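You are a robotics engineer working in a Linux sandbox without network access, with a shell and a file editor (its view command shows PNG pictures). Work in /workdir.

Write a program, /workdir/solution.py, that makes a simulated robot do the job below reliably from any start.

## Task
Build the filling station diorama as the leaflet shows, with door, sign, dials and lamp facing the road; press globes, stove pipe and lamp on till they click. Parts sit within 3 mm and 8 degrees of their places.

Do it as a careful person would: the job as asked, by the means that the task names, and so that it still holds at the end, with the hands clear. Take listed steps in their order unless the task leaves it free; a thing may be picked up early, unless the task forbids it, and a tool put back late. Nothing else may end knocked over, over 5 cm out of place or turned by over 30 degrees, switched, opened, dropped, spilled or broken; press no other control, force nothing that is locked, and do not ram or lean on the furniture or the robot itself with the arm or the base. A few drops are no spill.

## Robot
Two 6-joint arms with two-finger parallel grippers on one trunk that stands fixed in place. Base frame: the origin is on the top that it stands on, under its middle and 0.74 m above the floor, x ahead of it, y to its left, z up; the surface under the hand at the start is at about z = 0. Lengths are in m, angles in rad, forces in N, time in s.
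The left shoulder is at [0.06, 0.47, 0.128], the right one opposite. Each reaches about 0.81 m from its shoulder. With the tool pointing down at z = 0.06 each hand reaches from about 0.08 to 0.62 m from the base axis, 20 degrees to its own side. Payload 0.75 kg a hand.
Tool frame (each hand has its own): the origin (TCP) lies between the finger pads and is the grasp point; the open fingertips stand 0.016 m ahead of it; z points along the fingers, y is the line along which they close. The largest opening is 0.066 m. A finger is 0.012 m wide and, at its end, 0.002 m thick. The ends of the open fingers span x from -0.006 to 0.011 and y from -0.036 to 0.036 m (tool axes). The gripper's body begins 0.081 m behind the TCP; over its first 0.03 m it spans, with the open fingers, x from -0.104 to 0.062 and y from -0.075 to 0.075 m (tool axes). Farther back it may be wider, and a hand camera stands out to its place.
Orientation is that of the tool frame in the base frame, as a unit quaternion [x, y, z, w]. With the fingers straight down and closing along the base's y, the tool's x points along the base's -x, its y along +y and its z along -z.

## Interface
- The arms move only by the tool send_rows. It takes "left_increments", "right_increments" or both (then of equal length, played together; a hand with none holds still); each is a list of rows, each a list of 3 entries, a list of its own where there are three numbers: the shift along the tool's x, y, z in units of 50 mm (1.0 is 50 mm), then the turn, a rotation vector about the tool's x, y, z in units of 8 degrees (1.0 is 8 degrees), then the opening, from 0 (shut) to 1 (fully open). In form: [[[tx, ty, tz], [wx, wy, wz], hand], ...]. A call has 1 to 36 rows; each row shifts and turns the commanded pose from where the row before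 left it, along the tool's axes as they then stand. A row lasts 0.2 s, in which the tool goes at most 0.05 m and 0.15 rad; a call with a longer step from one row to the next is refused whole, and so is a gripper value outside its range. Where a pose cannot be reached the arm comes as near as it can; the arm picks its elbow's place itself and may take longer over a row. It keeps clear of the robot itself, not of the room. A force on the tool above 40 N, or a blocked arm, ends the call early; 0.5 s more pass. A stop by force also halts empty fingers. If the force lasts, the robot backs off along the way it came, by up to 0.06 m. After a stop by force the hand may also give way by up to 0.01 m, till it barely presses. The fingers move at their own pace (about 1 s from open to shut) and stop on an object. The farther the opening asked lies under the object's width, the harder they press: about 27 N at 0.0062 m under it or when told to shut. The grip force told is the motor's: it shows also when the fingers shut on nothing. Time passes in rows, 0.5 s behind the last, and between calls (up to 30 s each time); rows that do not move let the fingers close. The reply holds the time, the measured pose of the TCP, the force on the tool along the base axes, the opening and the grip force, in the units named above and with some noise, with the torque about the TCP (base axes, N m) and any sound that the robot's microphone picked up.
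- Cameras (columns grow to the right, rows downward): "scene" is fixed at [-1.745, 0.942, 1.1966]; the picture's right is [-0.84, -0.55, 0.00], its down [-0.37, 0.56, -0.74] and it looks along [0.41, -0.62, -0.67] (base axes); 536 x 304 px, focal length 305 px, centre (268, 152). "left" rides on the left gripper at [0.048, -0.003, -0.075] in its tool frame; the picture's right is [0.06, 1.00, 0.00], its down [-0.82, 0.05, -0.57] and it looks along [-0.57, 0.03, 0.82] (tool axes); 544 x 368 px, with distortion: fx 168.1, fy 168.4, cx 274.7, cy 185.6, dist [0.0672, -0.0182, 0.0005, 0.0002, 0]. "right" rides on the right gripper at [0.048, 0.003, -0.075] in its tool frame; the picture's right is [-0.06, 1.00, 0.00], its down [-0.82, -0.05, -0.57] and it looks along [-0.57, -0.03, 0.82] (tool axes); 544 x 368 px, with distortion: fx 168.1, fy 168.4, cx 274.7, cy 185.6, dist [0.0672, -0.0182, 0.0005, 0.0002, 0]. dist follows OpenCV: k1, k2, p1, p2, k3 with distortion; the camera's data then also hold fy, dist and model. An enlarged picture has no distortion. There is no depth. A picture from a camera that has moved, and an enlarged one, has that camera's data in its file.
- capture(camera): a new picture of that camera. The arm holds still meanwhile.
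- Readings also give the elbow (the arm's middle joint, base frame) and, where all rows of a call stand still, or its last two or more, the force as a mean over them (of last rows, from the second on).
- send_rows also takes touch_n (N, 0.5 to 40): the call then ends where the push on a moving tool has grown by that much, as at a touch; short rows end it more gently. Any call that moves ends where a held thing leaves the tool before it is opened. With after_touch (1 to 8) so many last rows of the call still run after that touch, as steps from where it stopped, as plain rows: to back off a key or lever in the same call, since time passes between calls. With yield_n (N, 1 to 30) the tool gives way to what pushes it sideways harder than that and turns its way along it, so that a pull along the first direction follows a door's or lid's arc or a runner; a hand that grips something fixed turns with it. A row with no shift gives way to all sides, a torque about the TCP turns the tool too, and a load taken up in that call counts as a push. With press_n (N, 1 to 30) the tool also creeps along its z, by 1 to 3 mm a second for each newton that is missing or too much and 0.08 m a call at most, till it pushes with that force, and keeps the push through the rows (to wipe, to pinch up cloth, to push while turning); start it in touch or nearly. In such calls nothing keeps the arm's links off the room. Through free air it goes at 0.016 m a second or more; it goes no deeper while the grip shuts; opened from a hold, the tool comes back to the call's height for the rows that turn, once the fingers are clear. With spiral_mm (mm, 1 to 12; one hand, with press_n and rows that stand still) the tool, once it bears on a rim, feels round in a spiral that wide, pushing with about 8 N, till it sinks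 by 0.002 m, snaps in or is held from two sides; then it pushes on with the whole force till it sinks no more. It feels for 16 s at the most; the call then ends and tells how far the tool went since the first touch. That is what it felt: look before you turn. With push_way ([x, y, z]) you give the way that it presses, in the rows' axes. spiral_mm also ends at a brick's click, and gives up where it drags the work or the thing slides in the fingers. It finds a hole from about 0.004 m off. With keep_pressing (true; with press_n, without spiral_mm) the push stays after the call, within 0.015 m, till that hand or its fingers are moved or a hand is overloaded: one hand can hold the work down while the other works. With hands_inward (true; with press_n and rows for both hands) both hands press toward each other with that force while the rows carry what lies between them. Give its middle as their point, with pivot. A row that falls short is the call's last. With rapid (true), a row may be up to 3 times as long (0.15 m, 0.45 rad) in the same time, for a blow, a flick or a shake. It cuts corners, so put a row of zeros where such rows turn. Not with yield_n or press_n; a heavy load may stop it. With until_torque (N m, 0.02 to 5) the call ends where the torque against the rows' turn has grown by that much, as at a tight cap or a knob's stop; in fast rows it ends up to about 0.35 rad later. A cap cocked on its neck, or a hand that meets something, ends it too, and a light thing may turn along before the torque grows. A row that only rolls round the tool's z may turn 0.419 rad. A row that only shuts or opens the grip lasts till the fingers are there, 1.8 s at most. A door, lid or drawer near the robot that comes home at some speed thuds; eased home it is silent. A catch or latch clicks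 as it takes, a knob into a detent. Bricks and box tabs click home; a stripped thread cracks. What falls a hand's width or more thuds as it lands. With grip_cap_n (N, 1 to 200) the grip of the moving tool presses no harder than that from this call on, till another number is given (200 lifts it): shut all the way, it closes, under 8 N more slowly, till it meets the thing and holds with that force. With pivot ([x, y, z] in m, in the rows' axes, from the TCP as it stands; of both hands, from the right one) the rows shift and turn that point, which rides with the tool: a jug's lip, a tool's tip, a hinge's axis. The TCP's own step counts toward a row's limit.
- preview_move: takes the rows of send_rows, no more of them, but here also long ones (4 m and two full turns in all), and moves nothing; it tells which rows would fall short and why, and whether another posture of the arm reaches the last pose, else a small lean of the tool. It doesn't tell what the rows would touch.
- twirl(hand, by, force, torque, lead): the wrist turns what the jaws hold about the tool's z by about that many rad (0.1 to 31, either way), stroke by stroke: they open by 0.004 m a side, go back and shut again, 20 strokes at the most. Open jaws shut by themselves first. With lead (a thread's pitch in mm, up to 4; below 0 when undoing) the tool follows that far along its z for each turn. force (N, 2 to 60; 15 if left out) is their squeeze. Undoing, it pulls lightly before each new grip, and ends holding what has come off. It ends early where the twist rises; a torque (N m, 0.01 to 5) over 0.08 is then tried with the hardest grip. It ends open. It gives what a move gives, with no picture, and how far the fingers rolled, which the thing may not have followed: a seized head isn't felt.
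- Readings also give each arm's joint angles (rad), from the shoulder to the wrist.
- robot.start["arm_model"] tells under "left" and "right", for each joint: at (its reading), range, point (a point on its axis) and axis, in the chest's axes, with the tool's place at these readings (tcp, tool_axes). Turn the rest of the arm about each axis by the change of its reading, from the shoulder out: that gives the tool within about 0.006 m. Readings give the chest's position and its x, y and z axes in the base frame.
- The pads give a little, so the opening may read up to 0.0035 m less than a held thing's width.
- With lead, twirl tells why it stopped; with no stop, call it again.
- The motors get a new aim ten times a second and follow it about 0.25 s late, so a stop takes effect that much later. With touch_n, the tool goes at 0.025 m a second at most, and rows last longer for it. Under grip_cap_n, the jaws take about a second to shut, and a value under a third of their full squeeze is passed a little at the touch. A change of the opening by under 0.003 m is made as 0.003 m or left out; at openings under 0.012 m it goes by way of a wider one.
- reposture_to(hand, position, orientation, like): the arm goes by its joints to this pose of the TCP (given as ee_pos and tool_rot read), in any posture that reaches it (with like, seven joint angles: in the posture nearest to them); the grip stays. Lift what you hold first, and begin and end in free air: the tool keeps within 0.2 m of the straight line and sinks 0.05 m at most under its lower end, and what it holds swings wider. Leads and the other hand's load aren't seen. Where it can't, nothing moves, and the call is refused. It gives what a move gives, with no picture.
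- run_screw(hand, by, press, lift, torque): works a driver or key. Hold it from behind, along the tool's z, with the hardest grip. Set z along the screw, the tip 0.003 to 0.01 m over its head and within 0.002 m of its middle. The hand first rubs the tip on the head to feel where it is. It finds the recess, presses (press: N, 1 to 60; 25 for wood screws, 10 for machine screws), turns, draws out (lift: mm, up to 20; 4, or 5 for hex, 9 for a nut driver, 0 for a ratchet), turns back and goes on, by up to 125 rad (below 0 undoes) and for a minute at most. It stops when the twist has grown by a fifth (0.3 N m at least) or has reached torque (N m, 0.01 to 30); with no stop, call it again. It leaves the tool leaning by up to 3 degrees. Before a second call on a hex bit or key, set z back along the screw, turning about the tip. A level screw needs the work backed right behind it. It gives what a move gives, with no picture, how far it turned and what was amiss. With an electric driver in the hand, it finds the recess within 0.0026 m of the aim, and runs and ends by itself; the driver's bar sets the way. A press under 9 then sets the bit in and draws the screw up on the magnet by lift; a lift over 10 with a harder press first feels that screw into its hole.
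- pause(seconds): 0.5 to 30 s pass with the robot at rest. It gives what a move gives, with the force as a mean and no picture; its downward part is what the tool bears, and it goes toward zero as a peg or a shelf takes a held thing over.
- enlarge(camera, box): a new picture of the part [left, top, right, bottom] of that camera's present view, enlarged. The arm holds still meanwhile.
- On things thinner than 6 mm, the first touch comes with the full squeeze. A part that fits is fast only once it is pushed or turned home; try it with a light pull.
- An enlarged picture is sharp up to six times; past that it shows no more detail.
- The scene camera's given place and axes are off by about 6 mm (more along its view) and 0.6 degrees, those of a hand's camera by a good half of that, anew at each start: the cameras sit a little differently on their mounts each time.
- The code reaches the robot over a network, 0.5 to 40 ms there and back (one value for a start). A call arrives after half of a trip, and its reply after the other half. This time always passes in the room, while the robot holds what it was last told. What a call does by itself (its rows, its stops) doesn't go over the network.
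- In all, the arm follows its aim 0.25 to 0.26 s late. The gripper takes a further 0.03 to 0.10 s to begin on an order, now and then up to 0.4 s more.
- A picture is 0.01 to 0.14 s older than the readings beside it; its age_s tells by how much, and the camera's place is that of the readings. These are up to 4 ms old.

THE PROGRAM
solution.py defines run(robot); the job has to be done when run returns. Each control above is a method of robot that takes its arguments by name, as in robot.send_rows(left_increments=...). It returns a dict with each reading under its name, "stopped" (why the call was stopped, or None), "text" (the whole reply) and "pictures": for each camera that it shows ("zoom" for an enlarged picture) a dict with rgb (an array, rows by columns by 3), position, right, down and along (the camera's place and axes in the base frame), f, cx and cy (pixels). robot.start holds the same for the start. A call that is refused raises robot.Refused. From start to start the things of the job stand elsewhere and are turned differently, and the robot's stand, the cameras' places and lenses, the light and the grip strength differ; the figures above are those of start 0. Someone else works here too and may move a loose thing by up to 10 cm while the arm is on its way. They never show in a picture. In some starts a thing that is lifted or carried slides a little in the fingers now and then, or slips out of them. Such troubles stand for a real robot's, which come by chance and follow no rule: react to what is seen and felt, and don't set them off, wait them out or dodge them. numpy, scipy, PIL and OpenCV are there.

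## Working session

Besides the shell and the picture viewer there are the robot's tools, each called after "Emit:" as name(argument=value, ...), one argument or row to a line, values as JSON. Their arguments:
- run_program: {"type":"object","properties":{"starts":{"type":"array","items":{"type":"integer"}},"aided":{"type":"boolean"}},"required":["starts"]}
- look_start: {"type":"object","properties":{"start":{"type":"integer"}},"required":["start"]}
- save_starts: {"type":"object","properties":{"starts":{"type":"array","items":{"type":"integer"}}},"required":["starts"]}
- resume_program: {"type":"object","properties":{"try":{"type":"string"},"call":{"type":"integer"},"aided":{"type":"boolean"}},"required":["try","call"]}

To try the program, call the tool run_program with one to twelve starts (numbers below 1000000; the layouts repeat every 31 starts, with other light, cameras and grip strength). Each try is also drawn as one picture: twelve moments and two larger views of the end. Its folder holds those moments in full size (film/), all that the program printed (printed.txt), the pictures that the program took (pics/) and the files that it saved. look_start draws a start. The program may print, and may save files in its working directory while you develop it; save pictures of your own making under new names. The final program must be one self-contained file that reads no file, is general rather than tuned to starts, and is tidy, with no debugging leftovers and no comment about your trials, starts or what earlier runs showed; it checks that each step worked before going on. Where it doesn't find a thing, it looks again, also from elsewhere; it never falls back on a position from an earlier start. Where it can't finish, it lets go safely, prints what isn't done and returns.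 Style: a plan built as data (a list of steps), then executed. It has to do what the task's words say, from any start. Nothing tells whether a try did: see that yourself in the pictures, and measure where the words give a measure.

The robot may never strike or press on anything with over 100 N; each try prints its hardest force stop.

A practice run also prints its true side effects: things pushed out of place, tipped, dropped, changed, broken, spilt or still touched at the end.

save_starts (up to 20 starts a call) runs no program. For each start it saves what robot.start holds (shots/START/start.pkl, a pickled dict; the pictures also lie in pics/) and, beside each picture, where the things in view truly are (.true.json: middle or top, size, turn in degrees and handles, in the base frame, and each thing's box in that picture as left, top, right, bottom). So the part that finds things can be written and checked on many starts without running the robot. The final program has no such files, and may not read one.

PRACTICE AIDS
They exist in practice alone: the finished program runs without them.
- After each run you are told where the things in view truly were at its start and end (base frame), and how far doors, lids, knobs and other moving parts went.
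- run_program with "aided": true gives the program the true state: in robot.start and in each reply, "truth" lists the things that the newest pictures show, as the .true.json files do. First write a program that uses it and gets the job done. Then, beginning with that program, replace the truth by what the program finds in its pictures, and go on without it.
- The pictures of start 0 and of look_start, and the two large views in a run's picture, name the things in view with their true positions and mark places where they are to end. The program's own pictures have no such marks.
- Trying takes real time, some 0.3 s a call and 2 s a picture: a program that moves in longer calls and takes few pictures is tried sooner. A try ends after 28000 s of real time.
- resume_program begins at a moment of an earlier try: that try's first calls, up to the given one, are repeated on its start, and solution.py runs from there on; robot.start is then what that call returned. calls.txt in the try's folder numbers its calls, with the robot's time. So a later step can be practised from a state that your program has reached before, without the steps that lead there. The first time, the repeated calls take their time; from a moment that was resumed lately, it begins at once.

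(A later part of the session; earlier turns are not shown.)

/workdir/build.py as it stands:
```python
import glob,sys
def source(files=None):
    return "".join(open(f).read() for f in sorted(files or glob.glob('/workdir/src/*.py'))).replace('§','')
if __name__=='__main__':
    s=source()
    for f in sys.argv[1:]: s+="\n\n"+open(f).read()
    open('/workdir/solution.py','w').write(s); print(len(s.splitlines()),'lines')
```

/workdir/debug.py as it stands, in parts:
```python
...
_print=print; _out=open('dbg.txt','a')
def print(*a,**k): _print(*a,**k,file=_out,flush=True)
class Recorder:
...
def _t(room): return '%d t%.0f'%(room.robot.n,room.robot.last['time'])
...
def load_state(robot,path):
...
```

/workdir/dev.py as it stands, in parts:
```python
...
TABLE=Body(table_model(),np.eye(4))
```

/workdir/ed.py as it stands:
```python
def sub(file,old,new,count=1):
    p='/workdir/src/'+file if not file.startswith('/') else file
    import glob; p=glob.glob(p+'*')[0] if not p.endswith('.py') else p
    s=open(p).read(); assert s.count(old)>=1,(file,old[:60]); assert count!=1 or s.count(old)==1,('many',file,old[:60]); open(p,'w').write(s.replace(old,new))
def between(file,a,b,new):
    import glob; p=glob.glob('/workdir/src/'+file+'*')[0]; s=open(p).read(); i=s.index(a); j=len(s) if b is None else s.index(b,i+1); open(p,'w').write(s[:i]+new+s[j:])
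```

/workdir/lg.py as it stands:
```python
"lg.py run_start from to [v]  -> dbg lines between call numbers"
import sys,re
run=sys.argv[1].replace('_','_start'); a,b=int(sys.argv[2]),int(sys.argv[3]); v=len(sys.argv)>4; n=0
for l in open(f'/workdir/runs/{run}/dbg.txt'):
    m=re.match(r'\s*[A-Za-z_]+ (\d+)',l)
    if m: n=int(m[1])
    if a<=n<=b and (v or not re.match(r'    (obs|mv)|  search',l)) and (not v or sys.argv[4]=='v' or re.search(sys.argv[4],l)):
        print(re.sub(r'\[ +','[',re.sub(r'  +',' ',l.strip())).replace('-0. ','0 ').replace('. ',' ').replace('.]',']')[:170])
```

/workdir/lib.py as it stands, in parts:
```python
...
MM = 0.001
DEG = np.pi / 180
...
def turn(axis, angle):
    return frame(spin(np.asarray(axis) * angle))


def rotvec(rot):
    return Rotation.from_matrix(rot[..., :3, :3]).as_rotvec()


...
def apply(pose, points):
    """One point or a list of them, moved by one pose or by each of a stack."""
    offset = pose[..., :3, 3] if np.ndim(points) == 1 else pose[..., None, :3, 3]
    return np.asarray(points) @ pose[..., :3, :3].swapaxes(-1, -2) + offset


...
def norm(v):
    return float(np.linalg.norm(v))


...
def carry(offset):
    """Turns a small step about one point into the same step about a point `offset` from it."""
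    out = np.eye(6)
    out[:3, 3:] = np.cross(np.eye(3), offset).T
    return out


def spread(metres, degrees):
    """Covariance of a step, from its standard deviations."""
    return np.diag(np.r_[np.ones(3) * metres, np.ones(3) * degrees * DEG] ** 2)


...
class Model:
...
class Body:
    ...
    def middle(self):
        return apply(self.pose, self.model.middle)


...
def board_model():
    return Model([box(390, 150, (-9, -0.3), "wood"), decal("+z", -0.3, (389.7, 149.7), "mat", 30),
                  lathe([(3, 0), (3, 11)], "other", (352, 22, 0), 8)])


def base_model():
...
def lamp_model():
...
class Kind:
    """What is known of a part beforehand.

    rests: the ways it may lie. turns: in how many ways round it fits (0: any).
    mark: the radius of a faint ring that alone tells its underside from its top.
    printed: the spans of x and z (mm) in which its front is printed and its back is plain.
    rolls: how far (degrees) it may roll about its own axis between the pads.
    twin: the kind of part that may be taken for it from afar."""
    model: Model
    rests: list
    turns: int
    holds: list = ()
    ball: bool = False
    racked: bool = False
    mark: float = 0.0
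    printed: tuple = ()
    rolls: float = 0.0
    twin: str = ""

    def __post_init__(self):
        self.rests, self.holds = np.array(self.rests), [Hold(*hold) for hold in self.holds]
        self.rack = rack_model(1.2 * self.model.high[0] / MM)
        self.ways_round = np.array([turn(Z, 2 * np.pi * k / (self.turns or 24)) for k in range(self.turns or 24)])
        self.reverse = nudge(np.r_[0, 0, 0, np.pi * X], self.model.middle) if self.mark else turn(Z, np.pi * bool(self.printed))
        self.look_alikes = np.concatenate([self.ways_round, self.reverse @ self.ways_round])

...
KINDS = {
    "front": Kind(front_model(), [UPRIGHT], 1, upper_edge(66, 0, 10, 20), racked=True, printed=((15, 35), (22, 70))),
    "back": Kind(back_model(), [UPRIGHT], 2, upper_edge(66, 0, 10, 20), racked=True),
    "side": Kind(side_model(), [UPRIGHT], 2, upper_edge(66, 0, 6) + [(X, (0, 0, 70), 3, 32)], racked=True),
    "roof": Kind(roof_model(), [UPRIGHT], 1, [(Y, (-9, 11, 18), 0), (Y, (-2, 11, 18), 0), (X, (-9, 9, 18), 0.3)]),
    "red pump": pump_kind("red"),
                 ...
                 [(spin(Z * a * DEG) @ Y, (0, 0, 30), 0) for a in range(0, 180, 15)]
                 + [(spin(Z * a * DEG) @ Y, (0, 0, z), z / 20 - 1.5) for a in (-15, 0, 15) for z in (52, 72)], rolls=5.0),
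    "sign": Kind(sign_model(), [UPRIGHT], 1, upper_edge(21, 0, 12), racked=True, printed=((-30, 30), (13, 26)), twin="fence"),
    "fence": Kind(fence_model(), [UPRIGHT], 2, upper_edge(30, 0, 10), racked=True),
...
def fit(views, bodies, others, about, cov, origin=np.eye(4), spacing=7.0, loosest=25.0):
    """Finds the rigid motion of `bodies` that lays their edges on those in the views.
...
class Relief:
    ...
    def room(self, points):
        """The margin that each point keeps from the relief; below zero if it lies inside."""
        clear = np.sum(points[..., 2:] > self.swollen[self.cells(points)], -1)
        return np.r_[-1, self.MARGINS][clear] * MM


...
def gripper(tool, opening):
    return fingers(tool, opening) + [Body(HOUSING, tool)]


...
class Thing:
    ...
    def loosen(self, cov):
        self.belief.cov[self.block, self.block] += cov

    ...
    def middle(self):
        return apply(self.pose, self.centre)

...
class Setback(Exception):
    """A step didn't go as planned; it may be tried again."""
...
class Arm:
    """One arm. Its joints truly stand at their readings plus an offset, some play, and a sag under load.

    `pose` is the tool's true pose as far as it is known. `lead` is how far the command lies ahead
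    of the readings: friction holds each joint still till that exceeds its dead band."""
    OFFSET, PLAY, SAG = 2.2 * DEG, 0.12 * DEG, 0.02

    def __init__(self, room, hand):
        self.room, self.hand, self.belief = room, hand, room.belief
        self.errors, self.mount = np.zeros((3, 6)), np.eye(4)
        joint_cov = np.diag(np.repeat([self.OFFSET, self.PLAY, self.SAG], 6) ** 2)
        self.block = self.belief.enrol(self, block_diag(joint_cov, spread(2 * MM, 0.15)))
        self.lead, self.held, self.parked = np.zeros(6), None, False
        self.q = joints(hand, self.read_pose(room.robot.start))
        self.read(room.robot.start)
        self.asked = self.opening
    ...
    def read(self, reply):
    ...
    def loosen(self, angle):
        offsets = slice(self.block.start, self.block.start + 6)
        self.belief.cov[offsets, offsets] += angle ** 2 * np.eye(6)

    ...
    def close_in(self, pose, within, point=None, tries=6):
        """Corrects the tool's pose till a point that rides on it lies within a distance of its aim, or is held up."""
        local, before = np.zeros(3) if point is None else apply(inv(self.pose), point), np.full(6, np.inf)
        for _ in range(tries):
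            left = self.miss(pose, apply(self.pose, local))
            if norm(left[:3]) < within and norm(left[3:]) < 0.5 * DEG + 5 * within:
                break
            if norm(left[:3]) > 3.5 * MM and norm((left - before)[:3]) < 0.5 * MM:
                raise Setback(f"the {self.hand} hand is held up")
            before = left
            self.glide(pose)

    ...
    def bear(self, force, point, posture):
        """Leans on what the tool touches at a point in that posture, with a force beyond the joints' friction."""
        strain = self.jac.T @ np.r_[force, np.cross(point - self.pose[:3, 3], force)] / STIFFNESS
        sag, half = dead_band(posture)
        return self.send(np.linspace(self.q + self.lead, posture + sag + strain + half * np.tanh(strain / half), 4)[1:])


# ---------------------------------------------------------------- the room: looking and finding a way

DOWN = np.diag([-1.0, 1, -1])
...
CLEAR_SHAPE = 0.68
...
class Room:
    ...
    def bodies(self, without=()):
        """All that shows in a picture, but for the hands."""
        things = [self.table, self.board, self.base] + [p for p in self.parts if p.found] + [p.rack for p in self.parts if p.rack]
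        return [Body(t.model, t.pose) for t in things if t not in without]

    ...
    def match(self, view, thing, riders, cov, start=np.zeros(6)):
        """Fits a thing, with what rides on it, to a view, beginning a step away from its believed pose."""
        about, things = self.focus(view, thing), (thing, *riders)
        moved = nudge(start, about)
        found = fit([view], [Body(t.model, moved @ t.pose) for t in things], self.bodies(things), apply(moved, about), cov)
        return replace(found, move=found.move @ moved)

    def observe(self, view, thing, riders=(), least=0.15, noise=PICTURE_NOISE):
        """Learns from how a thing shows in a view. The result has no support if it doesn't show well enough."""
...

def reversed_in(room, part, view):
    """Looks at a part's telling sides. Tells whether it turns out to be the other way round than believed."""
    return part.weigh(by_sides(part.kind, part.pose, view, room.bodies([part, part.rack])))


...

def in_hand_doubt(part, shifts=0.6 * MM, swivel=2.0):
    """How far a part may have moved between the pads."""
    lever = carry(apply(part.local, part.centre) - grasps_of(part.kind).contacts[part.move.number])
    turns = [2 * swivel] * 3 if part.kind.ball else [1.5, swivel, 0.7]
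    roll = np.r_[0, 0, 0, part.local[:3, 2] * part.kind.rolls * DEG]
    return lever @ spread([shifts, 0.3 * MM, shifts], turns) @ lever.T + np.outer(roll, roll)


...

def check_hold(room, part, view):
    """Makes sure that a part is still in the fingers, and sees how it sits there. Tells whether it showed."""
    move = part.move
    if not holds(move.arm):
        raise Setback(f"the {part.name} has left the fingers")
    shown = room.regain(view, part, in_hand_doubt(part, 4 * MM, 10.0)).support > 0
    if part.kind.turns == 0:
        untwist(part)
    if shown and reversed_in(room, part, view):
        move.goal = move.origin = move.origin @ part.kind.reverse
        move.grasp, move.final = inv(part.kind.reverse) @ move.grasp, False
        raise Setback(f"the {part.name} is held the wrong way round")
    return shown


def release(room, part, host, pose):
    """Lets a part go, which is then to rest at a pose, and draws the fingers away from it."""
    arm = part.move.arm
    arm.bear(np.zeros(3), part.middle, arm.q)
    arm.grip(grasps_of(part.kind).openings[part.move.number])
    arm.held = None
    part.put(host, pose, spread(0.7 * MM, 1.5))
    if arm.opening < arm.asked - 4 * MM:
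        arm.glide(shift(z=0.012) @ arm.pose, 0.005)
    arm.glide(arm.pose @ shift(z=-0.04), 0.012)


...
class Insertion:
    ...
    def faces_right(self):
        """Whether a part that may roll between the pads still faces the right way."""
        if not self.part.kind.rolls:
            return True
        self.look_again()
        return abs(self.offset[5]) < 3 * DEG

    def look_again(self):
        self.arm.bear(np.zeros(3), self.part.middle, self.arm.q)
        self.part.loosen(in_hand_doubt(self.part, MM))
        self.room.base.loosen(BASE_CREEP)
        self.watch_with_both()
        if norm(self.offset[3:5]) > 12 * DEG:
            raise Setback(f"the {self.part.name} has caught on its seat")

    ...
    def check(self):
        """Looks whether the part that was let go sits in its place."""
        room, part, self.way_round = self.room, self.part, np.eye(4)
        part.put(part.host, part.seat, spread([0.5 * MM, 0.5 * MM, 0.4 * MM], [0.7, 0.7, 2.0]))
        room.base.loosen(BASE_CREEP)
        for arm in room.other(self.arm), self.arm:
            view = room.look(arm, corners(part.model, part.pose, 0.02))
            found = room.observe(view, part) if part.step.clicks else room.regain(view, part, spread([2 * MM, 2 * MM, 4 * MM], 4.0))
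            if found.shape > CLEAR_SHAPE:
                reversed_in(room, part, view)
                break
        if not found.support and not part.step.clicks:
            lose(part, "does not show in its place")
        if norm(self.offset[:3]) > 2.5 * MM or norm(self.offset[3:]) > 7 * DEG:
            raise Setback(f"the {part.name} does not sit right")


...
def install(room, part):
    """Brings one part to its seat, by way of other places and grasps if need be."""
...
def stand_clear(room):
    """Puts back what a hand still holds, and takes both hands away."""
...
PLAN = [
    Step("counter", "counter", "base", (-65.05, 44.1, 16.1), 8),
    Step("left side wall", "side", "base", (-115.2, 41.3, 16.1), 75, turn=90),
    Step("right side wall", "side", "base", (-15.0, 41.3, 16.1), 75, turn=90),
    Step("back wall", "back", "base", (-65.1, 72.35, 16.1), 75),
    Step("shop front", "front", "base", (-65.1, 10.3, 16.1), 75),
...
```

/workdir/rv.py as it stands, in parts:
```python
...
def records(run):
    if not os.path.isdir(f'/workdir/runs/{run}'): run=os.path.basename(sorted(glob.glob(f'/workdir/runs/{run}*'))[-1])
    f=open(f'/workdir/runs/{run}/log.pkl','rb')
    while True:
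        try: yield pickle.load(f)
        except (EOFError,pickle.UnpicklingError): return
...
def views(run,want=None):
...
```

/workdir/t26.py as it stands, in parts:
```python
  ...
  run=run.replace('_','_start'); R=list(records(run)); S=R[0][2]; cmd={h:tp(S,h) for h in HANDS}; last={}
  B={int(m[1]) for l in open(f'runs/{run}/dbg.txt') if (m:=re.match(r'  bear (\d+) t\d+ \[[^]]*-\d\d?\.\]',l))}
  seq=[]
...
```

```bash
cd /workdir && cat > t59.py <<'E'
"roll search on recorded lamp views"
from rv import *
import re
def bodies_of(v,skip):
    out=[TABLE]
    for k,p in v.things.items():
        if k==skip: continue
        m=board_model() if k=='board' else base_model() if k=='base' else next(KINDS[s.kind].model for s in PLAN if s.name==k)
        out.append(Body(m,p))
    return out
M=KINDS['lamp'].model
HEAD=Model([s for s in M.solids if s.middle[2]>0.08 and abs(s.middle[1])>0.002])
for run in sys.argv[1:]:
    run=run.replace('_','_start'); txt=open(f'runs/{run}/dbg.txt').read()
    ns=[int(x) for x in re.findall(r'regain (\d+) t\d+ lamp',txt)]
    ck=re.findall(r'check (\d+) t\d+ None[^\n]*\nSTEP \d+ t\d+ cpu \d+ red pump.s globe',txt)
    if ck: ns+=[int(ck[0])-1,int(ck[0])]
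    V=views(run,set(ns)); tools={}
    for r in records(run):
        if r[1]=='view': tools[r[3]]=(r[5],r[6])
        if r[1]=='call':
            last=r[4]
        if r[1]=='view' and r[2] in V: V[r[2]].other=tools.get('left' if r[3]=='right' else 'right')
    for n,v in V.items():
        if 'lamp' not in v.things: continue
        if v.other: v.hand=v.hand+gripper(*v.other)
        P=v.things['lamp']; others=bodies_of(v,'lamp'); t=time.time()
        stem=Body(Model([s for s in M.solids if s not in HEAD.solids]),P)
        sc=[]
        for a in range(0,360,15):
            b=Body(HEAD,P@turn(Z,a*DEG)); roll=np.r_[np.cross(P[:3,2],b.middle-P[:3,3]),P[:3,2]]*5*DEG
            f=fit([v],[b],others+[stem],b.middle,spread(0.7*MM,0.5)+np.outer(roll,roll),spacing=5.)
            sc.append((f.count,f.support,f.shape))
        sc=np.array(sc); s=sc[:,0]*(sc[:,1]-0.25); k=s.argmax(); far=np.abs((np.arange(24)-k+12)%24-12)>2
        print(run,n,v.side,'best',k*15,'n%d sup%.2f sh%.2f'%tuple(sc[k]),'score %.0f'%s[k],'rival %.0f'%s[far].max(),'| at0 n%d sup%.2f sh%.2f'%tuple(sc[0]),'%.1fs'%(time.time()-t))
E
timeout 500 python -u t59.py 023_34 023_16 023_56 023_11
```

```text
023_start34 666 right best 45 n35 sup0.37 sh0.80 score 4 rival -1 | at0 n9 sup0.11 sh0.43 0.3s
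023_start34 670 right best 45 n35 sup0.32 sh0.80 score 2 rival -0 | at0 n10 sup0.25 sh0.60 0.3s
023_start34 673 left best 30 n66 sup0.46 sh0.84 score 14 rival 9 | at0 n62 sup0.17 sh0.46 0.5s
023_start34 675 left best 45 n45 sup0.52 sh0.86 score 12 rival 3 | at0 n49 sup0.18 sh0.46 0.4s
023_start34 676 right best 60 n39 sup0.29 sh0.84 score 2 rival -1 | at0 n9 sup0.19 sh0.60 0.3s
023_start34 685 left best 60 n53 sup0.48 sh0.86 score 12 rival 1 | at0 n57 sup0.18 sh0.43 0.4s
023_start34 686 right best 75 n36 sup0.27 sh0.79 score 1 rival -1 | at0 n8 sup0.08 sh0.41 0.3s
023_start34 693 left best 60 n63 sup0.45 sh0.80 score 13 rival 3 | at0 n60 sup0.11 sh0.25 0.5s
023_start34 694 right best 60 n47 sup0.23 sh0.75 score -1 rival -1 | at0 n9 sup0.11 sh0.45 0.3s
023_start34 700 left best 60 n60 sup0.49 sh0.85 score 14 rival 3 | at0 n59 sup0.08 sh0.26 0.5s
023_start34 701 right best 60 n48 sup0.43 sh0.79 score 9 rival 1 | at0 n10 sup0.31 sh0.67 0.4s
023_start16 658 right best 0 n26 sup0.71 sh0.96 score 12 rival -5 | at0 n26 sup0.71 sh0.96 0.5s
023_start16 661 right best 0 n25 sup0.62 sh0.93 score 9 rival -4 | at0 n25 sup0.62 sh0.93 0.5s
023_start16 684 right best 0 n24 sup0.70 sh0.97 score 11 rival -2 | at0 n24 sup0.70 sh0.97 0.5s
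023_start16 687 right best 345 n22 sup0.38 sh0.82 score 3 rival -5 | at0 n19 sup0.39 sh0.90 0.4s
023_start16 690 left best 0 n62 sup0.45 sh0.81 score 12 rival -4 | at0 n62 sup0.45 sh0.81 0.5s
023_start16 692 left best 15 n63 sup0.47 sh0.87 score 14 rival -6 | at0 n61 sup0.47 sh0.86 0.5s
023_start16 693 right best 0 n19 sup0.36 sh0.90 score 2 rival -4 | at0 n19 sup0.36 sh0.90 0.4s
023_start16 702 left best 345 n61 sup0.47 sh0.83 score 13 rival -6 | at0 n61 sup0.46 sh0.85 0.5s
023_start16 703 right best 345 n25 sup0.38 sh0.85 score 3 rival -4 | at0 n21 sup0.40 sh0.90 0.4s
023_start16 710 left best 0 n59 sup0.52 sh0.86 score 16 rival -7 | at0 n59 sup0.52 sh0.86 0.5s
023_start56 550 right best 0 n85 sup0.47 sh0.82 score 18 rival -5 | at0 n85 sup0.47 sh0.82 0.5s
023_start56 554 right best 0 n86 sup0.55 sh0.85 score 26 rival -7 | at0 n86 sup0.55 sh0.85 0.5s
023_start56 592 right best 0 n24 sup0.58 sh0.91 score 8 rival -4 | at0 n24 sup0.58 sh0.91 0.4s
023_start56 596 right best 0 n19 sup0.41 sh0.82 score 3 rival -4 | at0 n19 sup0.41 sh0.82 0.4s
023_start56 599 left best 15 n64 sup0.49 sh0.83 score 15 rival -3 | at0 n62 sup0.49 sh0.84 0.5s
023_start56 601 left best 345 n62 sup0.55 sh0.86 score 18 rival -3 | at0 n61 sup0.54 sh0.86 0.5s
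023_start56 602 right best 0 n19 sup0.42 sh0.85 score 3 rival -4 | at0 n19 sup0.42 sh0.85 0.4s
023_start56 608 left best 0 n54 sup0.71 sh0.91 score 25 rival -3 | at0 n54 sup0.71 sh0.91 0.5s
023_start56 609 right best 0 n23 sup0.47 sh0.83 score 5 rival -4 | at0 n23 sup0.47 sh0.83 0.4s
023_start56 617 left best 15 n57 sup0.71 sh0.90 score 26 rival -1 | at0 n53 sup0.74 sh0.92 0.4s
023_start11 586 right best 0 n22 sup0.73 sh0.91 score 11 rival -3 | at0 n22 sup0.73 sh0.91 0.4s
023_start11 590 right best 0 n19 sup0.22 sh0.85 score -0 rival -2 | at0 n19 sup0.22 sh0.85 0.4s
023_start11 593 left best 345 n65 sup0.49 sh0.85 score 16 rival -3 | at0 n63 sup0.49 sh0.86 0.5s
023_start11 595 left best 0 n63 sup0.54 sh0.89 score 19 rival -3 | at0 n63 sup0.54 sh0.89 0.5s
023_start11 596 right best 0 n19 sup0.20 sh0.86 score -1 rival -3 | at0 n19 sup0.20 sh0.86 0.4s
023_start11 602 left best 345 n66 sup0.68 sh0.91 score 28 rival -4 | at0 n64 sup0.67 sh0.93 0.5s
023_start11 603 right best 0 n23 sup0.25 sh0.86 score 0 rival -4 | at0 n23 sup0.25 sh0.86 0.4s
023_start11 610 left best 345 n60 sup0.71 sh0.91 score 27 rival -2 | at0 n62 sup0.69 sh0.91 0.5s
```

```bash
cd /workdir && python lg.py 023_33 37 62 'plan|mv|STOP|Setb|grip|confirm' | cut -c1-170; echo; python lg.py 023_16 324 375 'plan|mv|STOP|Setb|grip|confirm' | cut -c1-170; echo; python lg.py 023_48 423 445 'plan|mv|STOP|Setb|grip|confirm' | cut -c1-170; echo;  python lg.py 023_56 535 552 'plan|mv|STOP|Setb|grip|confirm' | cut -c1-170
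```

```text
plan 37 t39 counter left 48.9 tilt 18 az 176 cam up > tilt 18 az -127 cam up station [-13 6 15] w31 d12
confirm 39 t45 counter 0.54/0.59/0.88 0.55/0.59/0.88 moved [-1.3 -0.7 -1.2 -0.1 -0.2 0.4]
mv 40 t49 3 off [2.8 0.8 1.3 -0.2 -0.5 -0.2] F [7.5 -1 0.3]
confirm 41 t49 counter 0.54/0.60/0.88 0.59/0.57/0.90 0.54/0.59/0.88 0.59/0.57/0.90 moved [0.3 0.3 0.3 0.7 1.2 0 ]
mv 42 t53 3 off [0.1 0 -0.5 0.2 -0.1 0 ] F [1.2 -0.2 4.7]
mv 44 t54 1 off [0 -0.6 0 0.1 0.1 -0.1] F [2.5 0.9 3.4]
mv 45 t56 4 off [1 -0.3 2.3 -0.5 0.1 -0.8] F [0.3 4.6 27.6]
mv 46 t57 1 off [1 -0.3 2.1 -0.5 0 -0.9] F [0.8 5.4 38.7]
STOPPED 47 send_rows stopped in row 1 (left hand): the force on the tool passed its limit at 48 N (the readings are from after the stop); the commanded pose is now the me
Setback: the left arm was stopped: stopped in row 1 (left hand): the force on the tool passed its limit at 48 N (the readings are from after the stop); the commanded pose
grip 48 t59 39.6 -> 39.4 F 0.0 moved [0 0 -0.1 0 0 0.1]
mv 49 t61 5 off [1.4 -0.4 1 0.1 -0.2 0.4] F [1.8 -0.4 -6.1]
plan 49 t61 counter left 49.8 tilt 25 az 178 cam lo > tilt 24 az -65 cam lo station [-13 6 15] w31 d12
confirm 52 t101 counter 0.54/0.40/0.82 0.54/0.40/0.83 moved [-0.2 0.1 0.4 -0.6 -0.2 0.1]
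mv 53 t104 3 off [0.5 -1 1.2 -0.3 -0.1 -0.1] F [1.2 -0.6 5.2]
confirm 54 t104 counter 0.54/0.40/0.83 0.51/0.34/0.91 0.54/0.40/0.83 0.51/0.34/0.91 moved [-0.1 -0.1 0.1 -0.4 0.3 -0.3]
mv 55 t107 3 off [0 0.8 0.1 0.3 0 -0.1] F [0.8 0.7 4.1]
mv 57 t109 1 off [-0.3 -0.7 -0.7 -0.2 0 0 ] F [1.3 0.3 4.5]
mv 58 t110 4 off [-0.5 0.5 -0.6 -0.3 0.2 -0.1] F [1.4 1.4 5.6]
mv 59 t111 1 off [-0.6 0.1 -0.3 0.3 0.1 0.2] F [-0.1 1 -6.7]
grip 60 t112 0.0 -> 29.2 F 32.9 moved [0.2 0.1 -1.2 -0.1 0.3 0.1]
mv 61 t114 6 off [1.5 -0.9 -1.5 0.1 -0.4 0.3] F [2.8 -4.5 -13.7]

plan 324 t659 stove pipe right 9.4 tilt 37 az -133 cam lo > tilt 36 az 14 cam up final [0 0 17] w13 d12
confirm 327 t678 stove pipe 0.70/0.56/0.93 0.72/0.55/0.93 moved [-0.9 -0.5 -0.6 -0.4 -2.3 -0.5]
mv 328 t684 3 off [-2.3 0.5 2.8 -0.2 0.2 0.1] F [-7 -2.8 1.8]
confirm 329 t684 stove pipe 0.71/0.57/0.93 0.68/0.39/0.91 0.71/0.55/0.93 0.69/0.40/0.91 moved [-0.2 0 0.4 -3.4 -5 -2.1]
mv 330 t690 3 off [0.6 -2.3 -0.7 0.3 -0.3 0.2] F [8.5 5.2 -3.5]
mv 332 t692 1 off [0.3 0.1 -0.5 -0.2 -0.3 -0.2] F [0.2 -0.4 3.5]
mv 333 t694 4 off [0.7 3 1.8 -0.3 0.2 0.3] F [5.4 6.1 12.1]
mv 334 t695 1 off [0.5 2.1 1.8 0.4 -0.5 0.5] F [5.7 7.9 7.9]
mv 335 t696 1 off [-1.4 -4.3 -3.4 -0.1 0.4 -0.5] F [-5.8 -3.4 0.8]
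Setback: the fingers do not get round the stove pipe.
grip 336 t697 25.9 -> 25.9 F 0.1 moved [-0.2 0.6 0.1 0.2 0.1 0.2]
mv 337 t699 4 off [-0.5 0.4 -1.2 0.1 0.1 0.1] F [0.1 -0.6 -6.3]
plan 337 t699 stove pipe right 9.4 tilt 24 az -128 cam up > tilt 48 az 14 cam lo final [0 0 17] w14 d12
confirm 340 t721 stove pipe 0.57/0.56/0.86 0.57/0.56/0.86 moved [0.2 0.2 -0.6 -0.5 -2.1 -1.1]
mv 341 t726 3 off [0.3 0.2 1.4 -0.1 0.7 0 ] F [7.6 3.7 -1.4]
confirm 342 t726 stove pipe 0.58/0.56/0.86 0.67/0.58/0.95 0.57/0.54/0.87 0.66/0.56/0.95 moved [0.9 0 0.1 -0.3 0.1 0.3]
mv 343 t731 3 off [-1.2 -0.9 -0.3 -0.3 -0.2 0.1] F [0.1 1.1 4.2]
mv 345 t733 1 off [-1.9 -0.3 -1.1 0 -0.1 0.1] F [0.5 1.2 4 ]
mv 346 t734 1 off [-0.6 0.1 -2 -0.2 0.1 0 ] F [-6.6 -3.7 -0.2]
mv 347 t735 1 off [0.7 -1 -0.3 0 0.2 -0.4] F [0.1 0.3 -6 ]
mv 348 t736 1 off [0.5 -0.8 0.7 0.2 0 0.1] F [8.1 3.5 -2.3]
mv 349 t738 4 off [0.7 2.2 3.2 0 -0.1 0.5] F [-2.3 0.9 18.9]
mv 350 t739 1 off [1 2 2.9 0.1 0 0.8] F [-3.2 4.3 30.6]
Setback: the right hand is held up.
grip 351 t740 25.9 -> 27.0 F 2.4 moved [0 0 0 0 -0.2 0 ]
mv 352 t742 4 off [-1.4 -2.6 -6.4 0.1 -0.2 -0.9] F [0.8 -0.2 -6 ]
plan 352 t742 stove pipe right 10.6 tilt 2 az 139 cam up > tilt 72 az 88 cam up final [0 0 21] w12 d12
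confirm 355 t760 stove pipe 0.78/0.58/0.93 0.78/0.56/0.94 moved [-0.9 0 -0.4 2.3 4 1.5]
mv 356 t763 3 off [-2.5 0.8 0.8 0 -0.1 0 ] F [-6.5 -0.7 0.5]
confirm 357 t763 stove pipe 0.77/0.53/0.94 0.58/0.57/0.90 0.77/0.54/0.94 0.58/0.59/0.91 moved [-0.4 0.1 0.6 3.8 5.7 2.3]
mv 358 t766 3 off [0.2 0.8 0.6 0.2 0.2 0.1] F [-6.3 -0.1 2.4]
mv 360 t768 1 off [1.4 0.2 0.7 0.1 0 0 ] F [0.8 0.8 5.2]
mv 361 t768 1 off [1.4 -0.9 0.1 -0.2 -0.1 0 ] F [5.1 0.5 0.1]
mv 362 t770 1 off [-0.9 -0.4 -1.2 -0.1 0.2 -0.1] F [7.3 1.3 -1.2]
mv 363 t770 1 off [-0.8 0 -0.7 0 0.1 -0.1] F [1 -1.1 -5.8]
mv 364 t772 4 off [0.5 -0.1 -0.7 0.1 0.1 0.2] F [1.3 1 4.7]
grip 365 t774 0.0 -> 10.7 F 23.6 moved [-0.4 -0.7 1.1 0.1 -0.1 0 ]
mv 366 t776 6 off [0.2 0.2 -0.6 -0.1 -0.1 -0.2] F [1.8 0.7 -6.2]
mv 373 t793 4 off [-0.5 -0.6 -0.4 -0.1 0.2 0 ] F [1.7 -0.4 4.1]

plan 423 t920 fence right 7.5 tilt 36 az 91 cam up > tilt 36 az 91 cam up final [0 0 30] w5 d6
confirm 427 t951 fence 0.60/0.36/0.80 0.60/0.40/0.80 moved [-1 0.7 0.5 -0.2 -0.2 0 ]
mv 428 t954 3 off [2.9 -1.7 -4.3 -0.4 -0.2 -0.3] F [-6.4 -15.2 0.1]
confirm 429 t954 fence 0.60/0.36/0.80 0.66/0.22/0.84 0.43/0.28/0.67 0.53/0.19/0.76 moved [0.4 1 -0.8 2.2 0.4 0.1]
mv 430 t960 3 off [-1 2.3 -2.2 -0.2 0.2 -0.1] F [-3.7 -11 2.1]
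mv 432 t962 4 off [1.2 -1.3 -3.7 0.1 0.1 0 ] F [-7 -18.5 0.9]
mv 433 t963 1 off [-0.5 -0.6 -2.5 -0.4 -0.3 0 ] F [-6 -17.7 -0.2]
mv 434 t964 1 off [-0.6 2 4.3 0.2 0.1 0.1] F [-1.9 -1.1 -1.6]
Setback: the fingers do not get round the fence.
grip 435 t965 14.0 -> 14.3 F 0.1 moved [0.4 0.1 -0.2 0 0 0 ]
mv 436 t967 5 off [-1.5 0.6 -5.8 -0.2 0 0.2] F [8.1 21.9 -1.9]
plan 436 t967 fence right 7.8 tilt 44 az 91 cam lo > tilt 42 az 91 cam lo final [0 0 30] w5 d6
confirm 439 t980 fence 0.62/0.36/0.81 0.62/0.38/0.81 moved [-0.1 -0.6 1.2 -1.7 0 -0.2]
mv 440 t985 2 off [4.1 -2.7 3.1 0.2 -0.4 -0.1] F [-5.5 -13.9 -1.2]
confirm 441 t985 fence 0.62/0.36/0.81 0.56/0.25/0.78 0.62/0.38/0.81 0.56/0.27/0.78 moved [0.1 -2.3 0.8 -0.5 -0.1 0.3]
mv 442 t991 3 off [-3.3 1.2 -1.4 0 0.2 0.4] F [-6.3 -16.6 -0.4]
mv 444 t992 1 off [-0.8 0.5 -2.1 -0.3 0.1 0 ] F [-6.2 -14.6 0.8]
mv 445 t993 1 off [-0.2 1.8 -1.5 0.2 -0.1 0.1] F [6.9 18.2 -2.5]

plan 535 t1284 lamp right 26.4 tilt 6 az 89 cam up > tilt 9 az -95 cam lo station [0 0 30] w13 d12
confirm 538 t1328 lamp 0.55/0.61/0.81 0.55/0.61/0.81 moved [-1.7 -0.3 0.7 -6.9 -3.2 1 ]
mv 539 t1333 3 off [-1 1.5 -0.1 0.2 0.3 0.1] F [7.2 1.1 0.4]
confirm 540 t1333 lamp 0.55/0.61/0.81 0.55/0.56/0.79 0.55/0.61/0.81 0.56/0.57/0.80 moved [-0.2 0.3 -0.4 0.4 0.4 0 ]
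mv 541 t1336 3 off [0.1 -1 -1.4 -0.2 -0.2 0.3] F [0.1 0.5 4.9]
mv 543 t1338 1 off [-1 -1.5 -1.3 -0.1 0.4 0.3] F [0.5 0.5 5.4]
mv 544 t1339 1 off [0.1 -0.2 -0.4 0.1 -0.1 -0.3] F [3.9 0.3 -4.3]
mv 545 t1341 4 off [-1.2 0.9 -0.3 -0.4 0.3 -0.2] F [1.9 -0.1 4.9]
mv 546 t1342 1 off [-0.8 1.5 -0.4 0.4 0.3 0.4] F [2.3 1.6 -1.6]
mv 547 t1343 1 off [1.6 0.1 -0.3 0 -0.4 0.1] F [7.2 2.4 -1.8]
grip 548 t1345 0.0 -> 11.5 F 28.0 moved [0.1 -0.1 -0.1 -0.1 0 0 ]
mv 549 t1347 6 off [-1.8 -0.3 -1 -0.1 0.3 -0.1] F [-0.3 0.4 -7.4]
```

```bash
cd /workdir && cat > t60.py <<'E'
import re,glob,numpy as np,collections
rows=[]
for f in glob.glob('runs/02[13]_*/dbg.txt'):
    L=open(f).read().splitlines(); step=''
    for i,l in enumerate(L):
        if l.startswith('STEP'): step=' '.join(l.split()[5:])
        m=re.match(r'\s+mv (\d+) t\d+ (\d+) off \[([^\]]*)\] F \[([^\]]*)\]',l)
        if m:
            nxt=next((x.split()[0] for x in L[i+1:] if not x.strip().startswith(('mv','obs'))),'')
            direct=not L[i+1].strip().startswith(('mv','obs')) if i+1<len(L) else True
            rows.append((f[5:-8],int(m[1]),step,nxt,direct,np.array(m[3].split(),float),np.array(m[4].split(),float)))
by=collections.defaultdict(list)
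for r in rows: by[(r[3],r[4])].append(r)
for k,v in sorted(by.items(),key=lambda x:-len(x[1])):
    fz=np.array([r[6][2] for r in v]); off=np.array([np.linalg.norm(r[5][:3]) for r in v])
    print(k,len(v),'Fz',np.percentile(fz,[50,90,99,100]).round(1),'off',np.percentile(off,[50,90,99,100]).round(1))
print([ (r[0],r[1],r[2],r[5][:3].tolist(),r[6][2]) for r in rows if r[3]=='grip' and r[6][2]>15])
E
python t60.py | sed 's/np.float64//g'; python lg.py 023_56 549 600 'plan|STOP|Setb|grip|regain|mv' | cut -c1-150 | sed -n 1,32p
```

```text
('grip', False) 1850 Fz [ 2.8  5.  10.6 20.6] off [ 1.5  2.8 25.2 43. ]
('peck', False) 1687 Fz [-1.2  3.9  4.9  5.8] off [1.4 2.8 4.3 5.5]
('regain', False) 1059 Fz [-5.9  4.4  5.2  8.3] off [1.6 3.  5.6 9.5]
('search', False) 521 Fz [0.1 3.7 5.  5.7] off [1.9 3.6 6.  6.8]
('peck', True) 473 Fz [ 4.2  8.8 13.9 15.1] off [1.4 4.6 6.6 7.7]
('grip', True) 414 Fz [-0.4  5.3 16.4 29.1] off [ 0.9  1.8 34.5 42.8]
('bear', False) 353 Fz [-0.2  4.3  6.5 10.9] off [1.3 2.7 4.9 6.5]
('slide_home', True) 323 Fz [ 8.6 12.4 14.7 16.6] off [3.  4.3 5.5 6.1]
('slide_home', False) 157 Fz [ 4.9 10.5 11.9 12.3] off [2.9 4.6 5.4 6. ]
('bear', True) 108 Fz [ 4.6 13.8 21.4 24. ] off [ 1.6  3.4 32.1 36.4]
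('check', False) 92 Fz [-5.2 -1.9  0.6  0.7] off [1.4 2.6 3.6 4.4]
('plan', True) 55 Fz [-6.5 -5.2 -1.4 -0.8] off [1.6 2.8 6.7 7. ]
('Setback:', False) 28 Fz [ 1.6 12.7 20.5 21.1] off [2.1 3.7 4.1 4.1]
('STOPPED', False) 10 Fz [ 4.2 28.3 33.8 34.4] off [1.4 4.6 4.7 4.7]
('stand_by', True) 7 Fz [1.9 4.1 4.7 4.8] off [2.3 4.  4.9 5. ]
('Setback:', True) 7 Fz [ 0.8 30.4 30.6 30.6] off [3.8 7.2 9.3 9.6]
('LOOSEN', False) 6 Fz [-2.6  2.   2.   2. ] off [1.7 2.7 3.4 3.4]
('END', True) 4 Fz [-3.7  0.1  1.5  1.7] off [2.5 3.8 4.2 4.3]
('STOPPED', True) 3 Fz [37.5 38.5 38.7 38.7] off [4.4 6.7 7.2 7.3]
('FAILED', True) 1 Fz [-6.4 -6.4 -6.4 -6.4] off [1.6 1.6 1.6 1.6]
[('021_start56', 663, 'lamp', [2.1, 0.1, 0.4], (15.6)), ('021_start24', 509, 'lamp', [1.4, -0.8, 0.8], (15.2)), ('021_start24', 510, 'lamp', [1.4, -0.8, 0.8], (17.8)), ('021_start24', 532, 'lamp', [-1.3, 0.9, 1.7], (16.3)), ('021_start24', 533, 'lamp', [-1.1, 1.0, 1.7], (21.0)), ('021_start33', 628, 'lamp', [0.3, -1.1, 0.7], (15.5)), ('021_start33', 654, 'lamp', [-0.2, 0.4, 1.6], (20.6)), ('021_start33', 655, 'lamp', [-0.2, 0.4, 1.5], (20.8)), ('023_start48', 330, 'stove pipe', [-0.6, -0.0, 0.8], (15.9)), ('021_start36', 300, 'stove pipe', [1.5, -0.2, 2.4], (16.2)), ('021_start36', 301, 'stove pipe', [1.4, -0.3, 2.2], (20.3)), ('021_start36', 302, 'stove pipe', [1.4, -0.2, 2.1], (29.1)), ('023_start34', 663, 'lamp', [1.0, -1.3, 1.7], (16.5)), ('023_start34', 760, "yellow pump's globe", [1.3, -0.3, 2.8], (15.2)), ('023_start34', 761, "yellow pump's globe", [1.3, -0.2, 2.8], (16.1))]
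mv 549 t1347 6 off [-1.8 -0.3 -1 -0.1 0.3 -0.1] F [-0.3 0.4 -7.4]
regain 550 t1347 lamp sup 0.63 sh 0.85 n 135 moved [0.5 0 0 -0.9 -0.1 0 ]
regain 554 t1360 lamp sup 0.59 sh 0.83 n 134 moved [0 0 0 -0.3 0.1 0 ]
mv 555 t1364 2 off [-1 -1.2 -1.8 0.1 0 0.1] F [1.9 1.5 5.5]
mv 556 t1365 1 off [-0.5 -1.4 -1.4 -0.2 0.2 -0.1] F [-6.4 -5.5 -0.2]
mv 557 t1366 1 off [-0.1 -0.9 -0.8 -0.2 0.2 -0.1] F [-1 -1.3 -6.3]
mv 558 t1368 1 off [0.5 0.2 0.8 -0.1 -0.1 0.1] F [1.1 2 -4.9]
mv 559 t1369 1 off [0.9 1.3 0.4 0.2 -0.3 0 ] F [5.4 5.6 -0.5]
mv 560 t1370 1 off [-0.9 0.3 0.3 0 0.1 0 ] F [-0.6 1.4 1.7]
mv 561 t1372 5 off [-0.2 -0.5 1 0.1 -0.2 -0.1] F [0.2 1.6 3.7]
grip 563 t1375 21.7 -> 21.5 F 0.1 moved [-0.2 -0.1 -0.2 0.1 0.1 0 ]
mv 564 t1377 6 off [0.1 -0.6 1 0.1 0.3 -0.1] F [0.2 -1.5 -6.5]
plan 564 t1377 lamp right 10.2 tilt 20 az 161 cam up > tilt 72 az 89 cam lo final [0 0 30] w13 d12
mv 568 t1395 4 off [0.1 1.5 -1.1 -0.3 -0.1 -0.1] F [9.1 3.5 0.2]
mv 570 t1402 3 off [-0.8 -0.9 -1.2 -0.1 0.5 -0.3] F [2.2 0.4 4.3]
mv 572 t1404 1 off [-1.2 -1.5 -1 0.2 0.2 -0.1] F [1.3 -0.4 4.1]
mv 573 t1405 1 off [-1.8 0.1 -1 -0.2 0 0.4] F [-6.9 -3.2 -1 ]
mv 574 t1406 1 off [-1 1.2 -0.1 0.1 0.1 0.1] F [-6 -2.5 0.2]
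mv 575 t1407 1 off [0.6 -0.1 0.5 -0.2 0 -0.3] F [-4.1 -1.3 -1.9]
mv 576 t1409 4 off [2.5 -0.4 2.6 -0.1 -0.2 -0.1] F [3.9 -1.1 14.1]
mv 577 t1410 1 off [2.6 -0.5 2.4 0.2 -0.1 -0.6] F [5.7 -3.1 21.2]
Setback: the right hand is held up.
grip 578 t1411 21.7 -> 21.5 F 0.1 moved [0 0 0 -0.1 0 0.1]
mv 579 t1413 4 off [-5 1.6 -3.6 0 0.3 1 ] F [-1 1.3 -7.2]
plan 579 t1413 lamp right 9.9 tilt 33 az -180 cam up > tilt 60 az 74 cam lo final [0 0 30] w13 d12
mv 580 t1421 11 off [0.7 -0.9 -0.1 -0.2 -0.2 -0.8] F [2.3 1.5 3.8]
mv 582 t1426 4 off [0.8 0.1 -1.1 0.2 -0.2 0.6] F [10.8 4.6 -2.7]
mv 584 t1432 3 off [-1.5 0.4 1 0.1 0.2 0.3] F [1.1 0.5 4.6]
mv 586 t1433 1 off [-0.3 -0.6 -0.2 0 0.1 -0.2] F [10.6 4.5 -2.8]
mv 587 t1435 4 off [0.9 -0.5 0.4 0.1 0.2 0 ] F [7.3 1.5 9.5]
mv 588 t1436 1 off [0.8 -0.6 0.5 0.2 -0.3 -0.4] F [10.1 2.7 0.6]
mv 589 t1437 1 off [0 -0.3 0.6 0 -0.2 0 ] F [-4.1 -4.1 5.2]
```

```bash
cd /workdir && grep -l Traceback runs/01[5-9]*/dbg.txt runs/02*/dbg.txt; grep -n "rolls" src/*.py; python - <<'E'
from ed import *
sub('50','''    OFFSET, PLAY, SAG = 2.2 * DEG, 0.12 * DEG, 0.02
''','''    OFFSET, PLAY, SAG = 2.2 * DEG, 0.12 * DEG, 0.02
    BEARING = 15.0
''')
sub('50','''            if norm(left[:3]) > 3.5 * MM and norm((left - before)[:3]) < 0.5 * MM:
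''','''            if left[2] < 0 and self.force[2] > self.BEARING:
                self.relax()
                break
            if norm(left[:3]) > 3.5 * MM and norm((left - before)[:3]) < 0.5 * MM:
''')
sub('50','''half * np.tanh(strain / half), 4)[1:])
''','''half * np.tanh(strain / half), 4)[1:])

    def relax(self):
        self.bear(np.zeros(3), self.pose[:3, 3], self.q)
''')
sub('70','arm.bear(np.zeros(3), part.middle, arm.q)','arm.relax()')
sub('75','self.arm.bear(np.zeros(3), self.part.middle, self.arm.q)','self.arm.relax()')
sub('25','''    rolls: how far (degrees) it may roll about its own axis between the pads.
''','''    head: for a part that may roll between the pads, the piece that shows how far it has.
''')
sub('25','''    rolls: float = 0.0
''','''    head: Model = None
''')
sub('25','''for z in (52, 72)], rolls=5.0),''','''for z in (52, 72)],
                 head=Model([solid for solid in lamp_model().solids if solid.middle[1] < -2 * MM])),''')
sub('70','''    roll = np.r_[0, 0, 0, part.local[:3, 2] * part.kind.rolls * DEG]
    return lever @ spread([shifts, 0.3 * MM, shifts], turns) @ lever.T + np.outer(roll, roll)
''','''    return lever @ spread([shifts, 0.3 * MM, shifts], turns) @ lever.T + bool(part.kind.head) * roll_doubt(part.local, part.centre)
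''')
sub('70','''def in_hand_doubt(''','''def roll_doubt(pose, point):
    """The covariance of a small roll about a pose's z axis, for a step about one of its points."""
    roll = carry(pose[:3, :3] @ point) @ np.r_[0, 0, 0, 5 * DEG * pose[:3, 2]]
    return np.outer(roll, roll)


def in_hand_doubt(''')
sub('70','''def check_hold(''','''def rolled_in(room, part, view):
    """Seeks a part's head all round its stem. Tells whether it turns out to have rolled far from the belief."""
    head, angles, others = part.kind.head, np.arange(-180, 180, 15) * DEG, room.bodies([part])
    if not head:
        return False
    fits = [fit([view], [Body(head, pose)], others, apply(pose, head.middle), spread(0.7 * MM, 0.5) + roll_doubt(pose, head.middle), spacing=5.0)
            for pose in (part.pose @ turn(Z, angle) for angle in angles)]
    scores = np.array([f.count * (f.support - 0.25) for f in fits])
    best = scores.argmax()
    if scores[best] < max(scores[angles == 0][0], 0) + 3.5 or fits[best].shape < CLEAR_SHAPE:
        return False
    angle = angles[best] + rotvec(fits[best].move) @ part.pose[:3, 2]
    part.local = part.local @ turn(Z, angle)
    part.loosen(roll_doubt(part.local, part.centre))
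    room.observe(view, part)
    return abs(angle) > 20 * DEG


def check_hold(''')
sub('70','''        raise Setback(f"the {part.name} is held the wrong way round")
''','''        raise Setback(f"the {part.name} is held the wrong way round")
    if rolled_in(room, part, view):
        raise Setback(f"the {part.name} has rolled in the fingers")
''')
sub('75','if not self.part.kind.rolls:','if not self.part.kind.head:')
sub('75','''                reversed_in(room, part, view)
                break
''','''                reversed_in(room, part, view)
                break
''')
sub('75','''            if found.shape > CLEAR_SHAPE:
''','''            rolled_in(room, part, view)
            if found.shape > CLEAR_SHAPE:
''')
E
cat x2.py x3.py
```

```text
src/25_kit.py:23:    rolls: how far (degrees) it may roll about its own axis between the pads.
src/25_kit.py:33:    rolls: float = 0.0
src/25_kit.py:74:                 + [(spin(Z * a * DEG) @ Y, (0, 0, z), z / 20 - 1.5) for a in (-15, 0, 15) for z in (52, 72)], rolls=5.0),
src/55_room.py:15:    rolls = np.broadcast_arrays(azimuth, tilt, roll)[2].reshape(-1, 1)
src/55_room.py:16:    return Rotation.from_euler("ZY", angles).as_matrix() @ DOWN @ Rotation.from_euler("z", rolls).as_matrix()
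src/70_handle.py:102:    roll = np.r_[0, 0, 0, part.local[:3, 2] * part.kind.rolls * DEG]
src/75_insert.py:89:        if not self.part.kind.rolls:
SUB={0:['counter','left side wall'],1:['pump island','yellow pump','oil drum'],9:['left side wall','back wall','shop front'],30:['fence','roof','sign']}
def run(robot):
    import traceback
    robot=Recorder(robot); st=int(_os.getcwd().split('start')[-1])
    room=Room(robot); VERBOSE[0]=0
    for s in PLAN: room.parts.append(Part(room,s))
    views=set_out(room)
    for arm in room.arms.values(): views+=scan(room,arm)
    take_stock(room,views,room.parts); VERBOSE[0]=1
    for part in room.parts:
        if part.name not in SUB[st]: continue
        print('STEP',_t(room),part.name); save_state(room)
        try:
            for k in range(3):
                move=pick(room,part)
                if move.final: insert(room,part,move); break
                set_down(room,part,move)
        except Exception: print(traceback.format_exc()); break
def run(robot):
    robot=Recorder(robot); st=int(_os.getcwd().split('start')[-1]); rng=np.random.default_rng(st)
    S=robot.start; C={h:joints(h,frame(Rotation.from_quat(S[h+'_tool_rot']).as_matrix(),S[h+'_ee_pos'])) for h in HANDS}
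    def go(G,n):
        kw={}
        for h in HANDS:
            P=forward(h,C[h]+np.r_[0,eased(n)][:,None]*(G[h]-C[h]))[0]; D=inv(P[:-1])@P[1:]; C[h]=G[h]
            kw[h+'_increments']=[[(d[:3,3]/.05).tolist(),(rotvec(d)/(8*DEG)).tolist(),.5] for d in D]
        return robot.send_rows(**kw)
    for r,tilt in ((.36,0),(.5,10),(.59,25),(.5,45)):
        Q={}
        for h,s in zip(HANDS,(1,-1)):
            az=-s*.45; Q[h]=joints(h,frame(leaning(az+(r==.5 and tilt==45)*s*.8,tilt*DEG,0)[0],SHOULDER[h]*[1,1,0]+[r*np.cos(az),r*np.sin(az),.15]))
        go(Q,24); robot.pause(seconds=.5); robot.pause(seconds=2); robot.pause(seconds=5)
        for k in range(36):
            G={h:Q[h]+np.clip(C[h]-Q[h]+(rng.random(6)<.7)*rng.uniform(-1,1,6)*[.012,.04,.03,.015,.02,.015]*rng.choice([.3,1]),-.06,.06) for h in HANDS}
            go(G,rng.choice([1,3]))
            if k%4==0: robot.pause(seconds=.5); robot.pause(seconds=2)
```

```bash
cd /workdir && cat > x6.py <<'E'
def run(robot):
    import traceback
    robot=Recorder(robot,CK[1]); room=load_state(robot,'/workdir/runs/%s/ck/%d.pkl'%CK)
    try:
        for part in [p for p in room.parts if not p.placed][:COUNT]:
            install(room,part)
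    except Exception: print(traceback.format_exc())
    stand_clear(room); print('END',_t(room),'cpu %.0f'%_time.process_time())
    _print('missing',[p.name for p in room.parts if not p.placed])
E
echo "CK=('023_start34',613); COUNT=1" > ck.py; python build.py debug.py ck.py x6.py; python - <<'E'
from lib import *
h=KINDS['lamp'].head; print(len(h.solids),h.low,h.high)
E
```

```text
2719 linesTraceback (most recent call last):
  File "<stdin>", line 2, in <module>
AttributeError: 'Kind' object has no attribute 'head'
```

Emit:
resume_program(
  try="023_start34",
  call=613,
)

```text
start 34: the program ran to its end; ended at 1203 s after 97 calls; force stops 1, the hardest at 42 N; side effects: none; picture: runs/024_start34/film.png
truly, at the start (base frame, m): shop counter middle [0.225, 0.351, 0.024], turned -94.0 degrees; brick back wall middle [0.427, 0.311, 0.047], turned -90.0 degrees; brick side wall middle [0.355, 0.336, 0.047], turned -90.0 degrees; brick side wall middle [0.283, 0.336, 0.047], turned -90.0 degrees; shop front middle [0.295, 0.216, 0.047], turned 0.0 degrees; flat roof middle [0.407, -0.259, 0.02], turned -88.0 degrees; garage sign middle [0.427, 0.201, 0.024], turned -90.0 degrees; pump island middle [0.31, -0.254, 0.019], turned 86.0 degrees; yellow petrol pump middle [0.202, -0.063, 0.04], turned 83.0 degrees; oil drum middle [0.199, -0.39, 0.025], turned -80.0 degrees; picket fence middle [0.197, 0.196, 0.029], turned -90.0 degrees; stove pipe middle [0.453, -0.42, 0.008], turned -65.0 degrees; pump globe middle [0.27, 0.167, 0.018], turned 106.0 degrees; pump globe middle [0.195, 0.084, 0.018], turned -96.0 degrees; street lamp middle [0.326, -0.403, 0.013], turned -85.0 degrees; diorama base middle [0.325, -0.009, 0.059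], turned -90.0 degrees
truly, at the end (base frame, m): shop counter middle [0.369, 0.056, 0.04], turned -90.0 degrees; brick back wall middle [0.398, 0.056, 0.063], turned 90.0 degrees; brick side wall middle [0.366, 0.006, 0.063], turned -180.0 degrees; brick side wall middle [0.367, 0.106, 0.063], turned 0.0 degrees; shop front middle [0.336, 0.056, 0.063], turned -90.0 degrees; flat roof middle [0.366, 0.057, 0.112], turned -90.0 degrees; garage sign middle [0.334, 0.057, 0.125], turned -90.0 degrees; pump island middle [0.279, -0.064, 0.035], turned -90.0 degrees; red petrol pump middle [0.279, -0.041, 0.067], turned -90.0 degrees; yellow petrol pump middle [0.279, -0.088, 0.067], turned -90.0 degrees; oil drum middle [0.371, -0.041, 0.041], turned 156.0 degrees; picket fence middle [0.401, -0.089, 0.045], turned -90.0 degrees; stove pipe middle [0.386, 0.017, 0.129], turned -11.0 degrees; pump globe middle [0.27, 0.167, 0.019], turned 106.0 degrees; pump globe middle [0.195, 0.084, 0.019], turned -96.0 degrees; street lamp middle [0.324, -0.401, 0.013], turned -86.0 degrees
missing ['lamp', "red pump's globe", "yellow pump's globe"]
```

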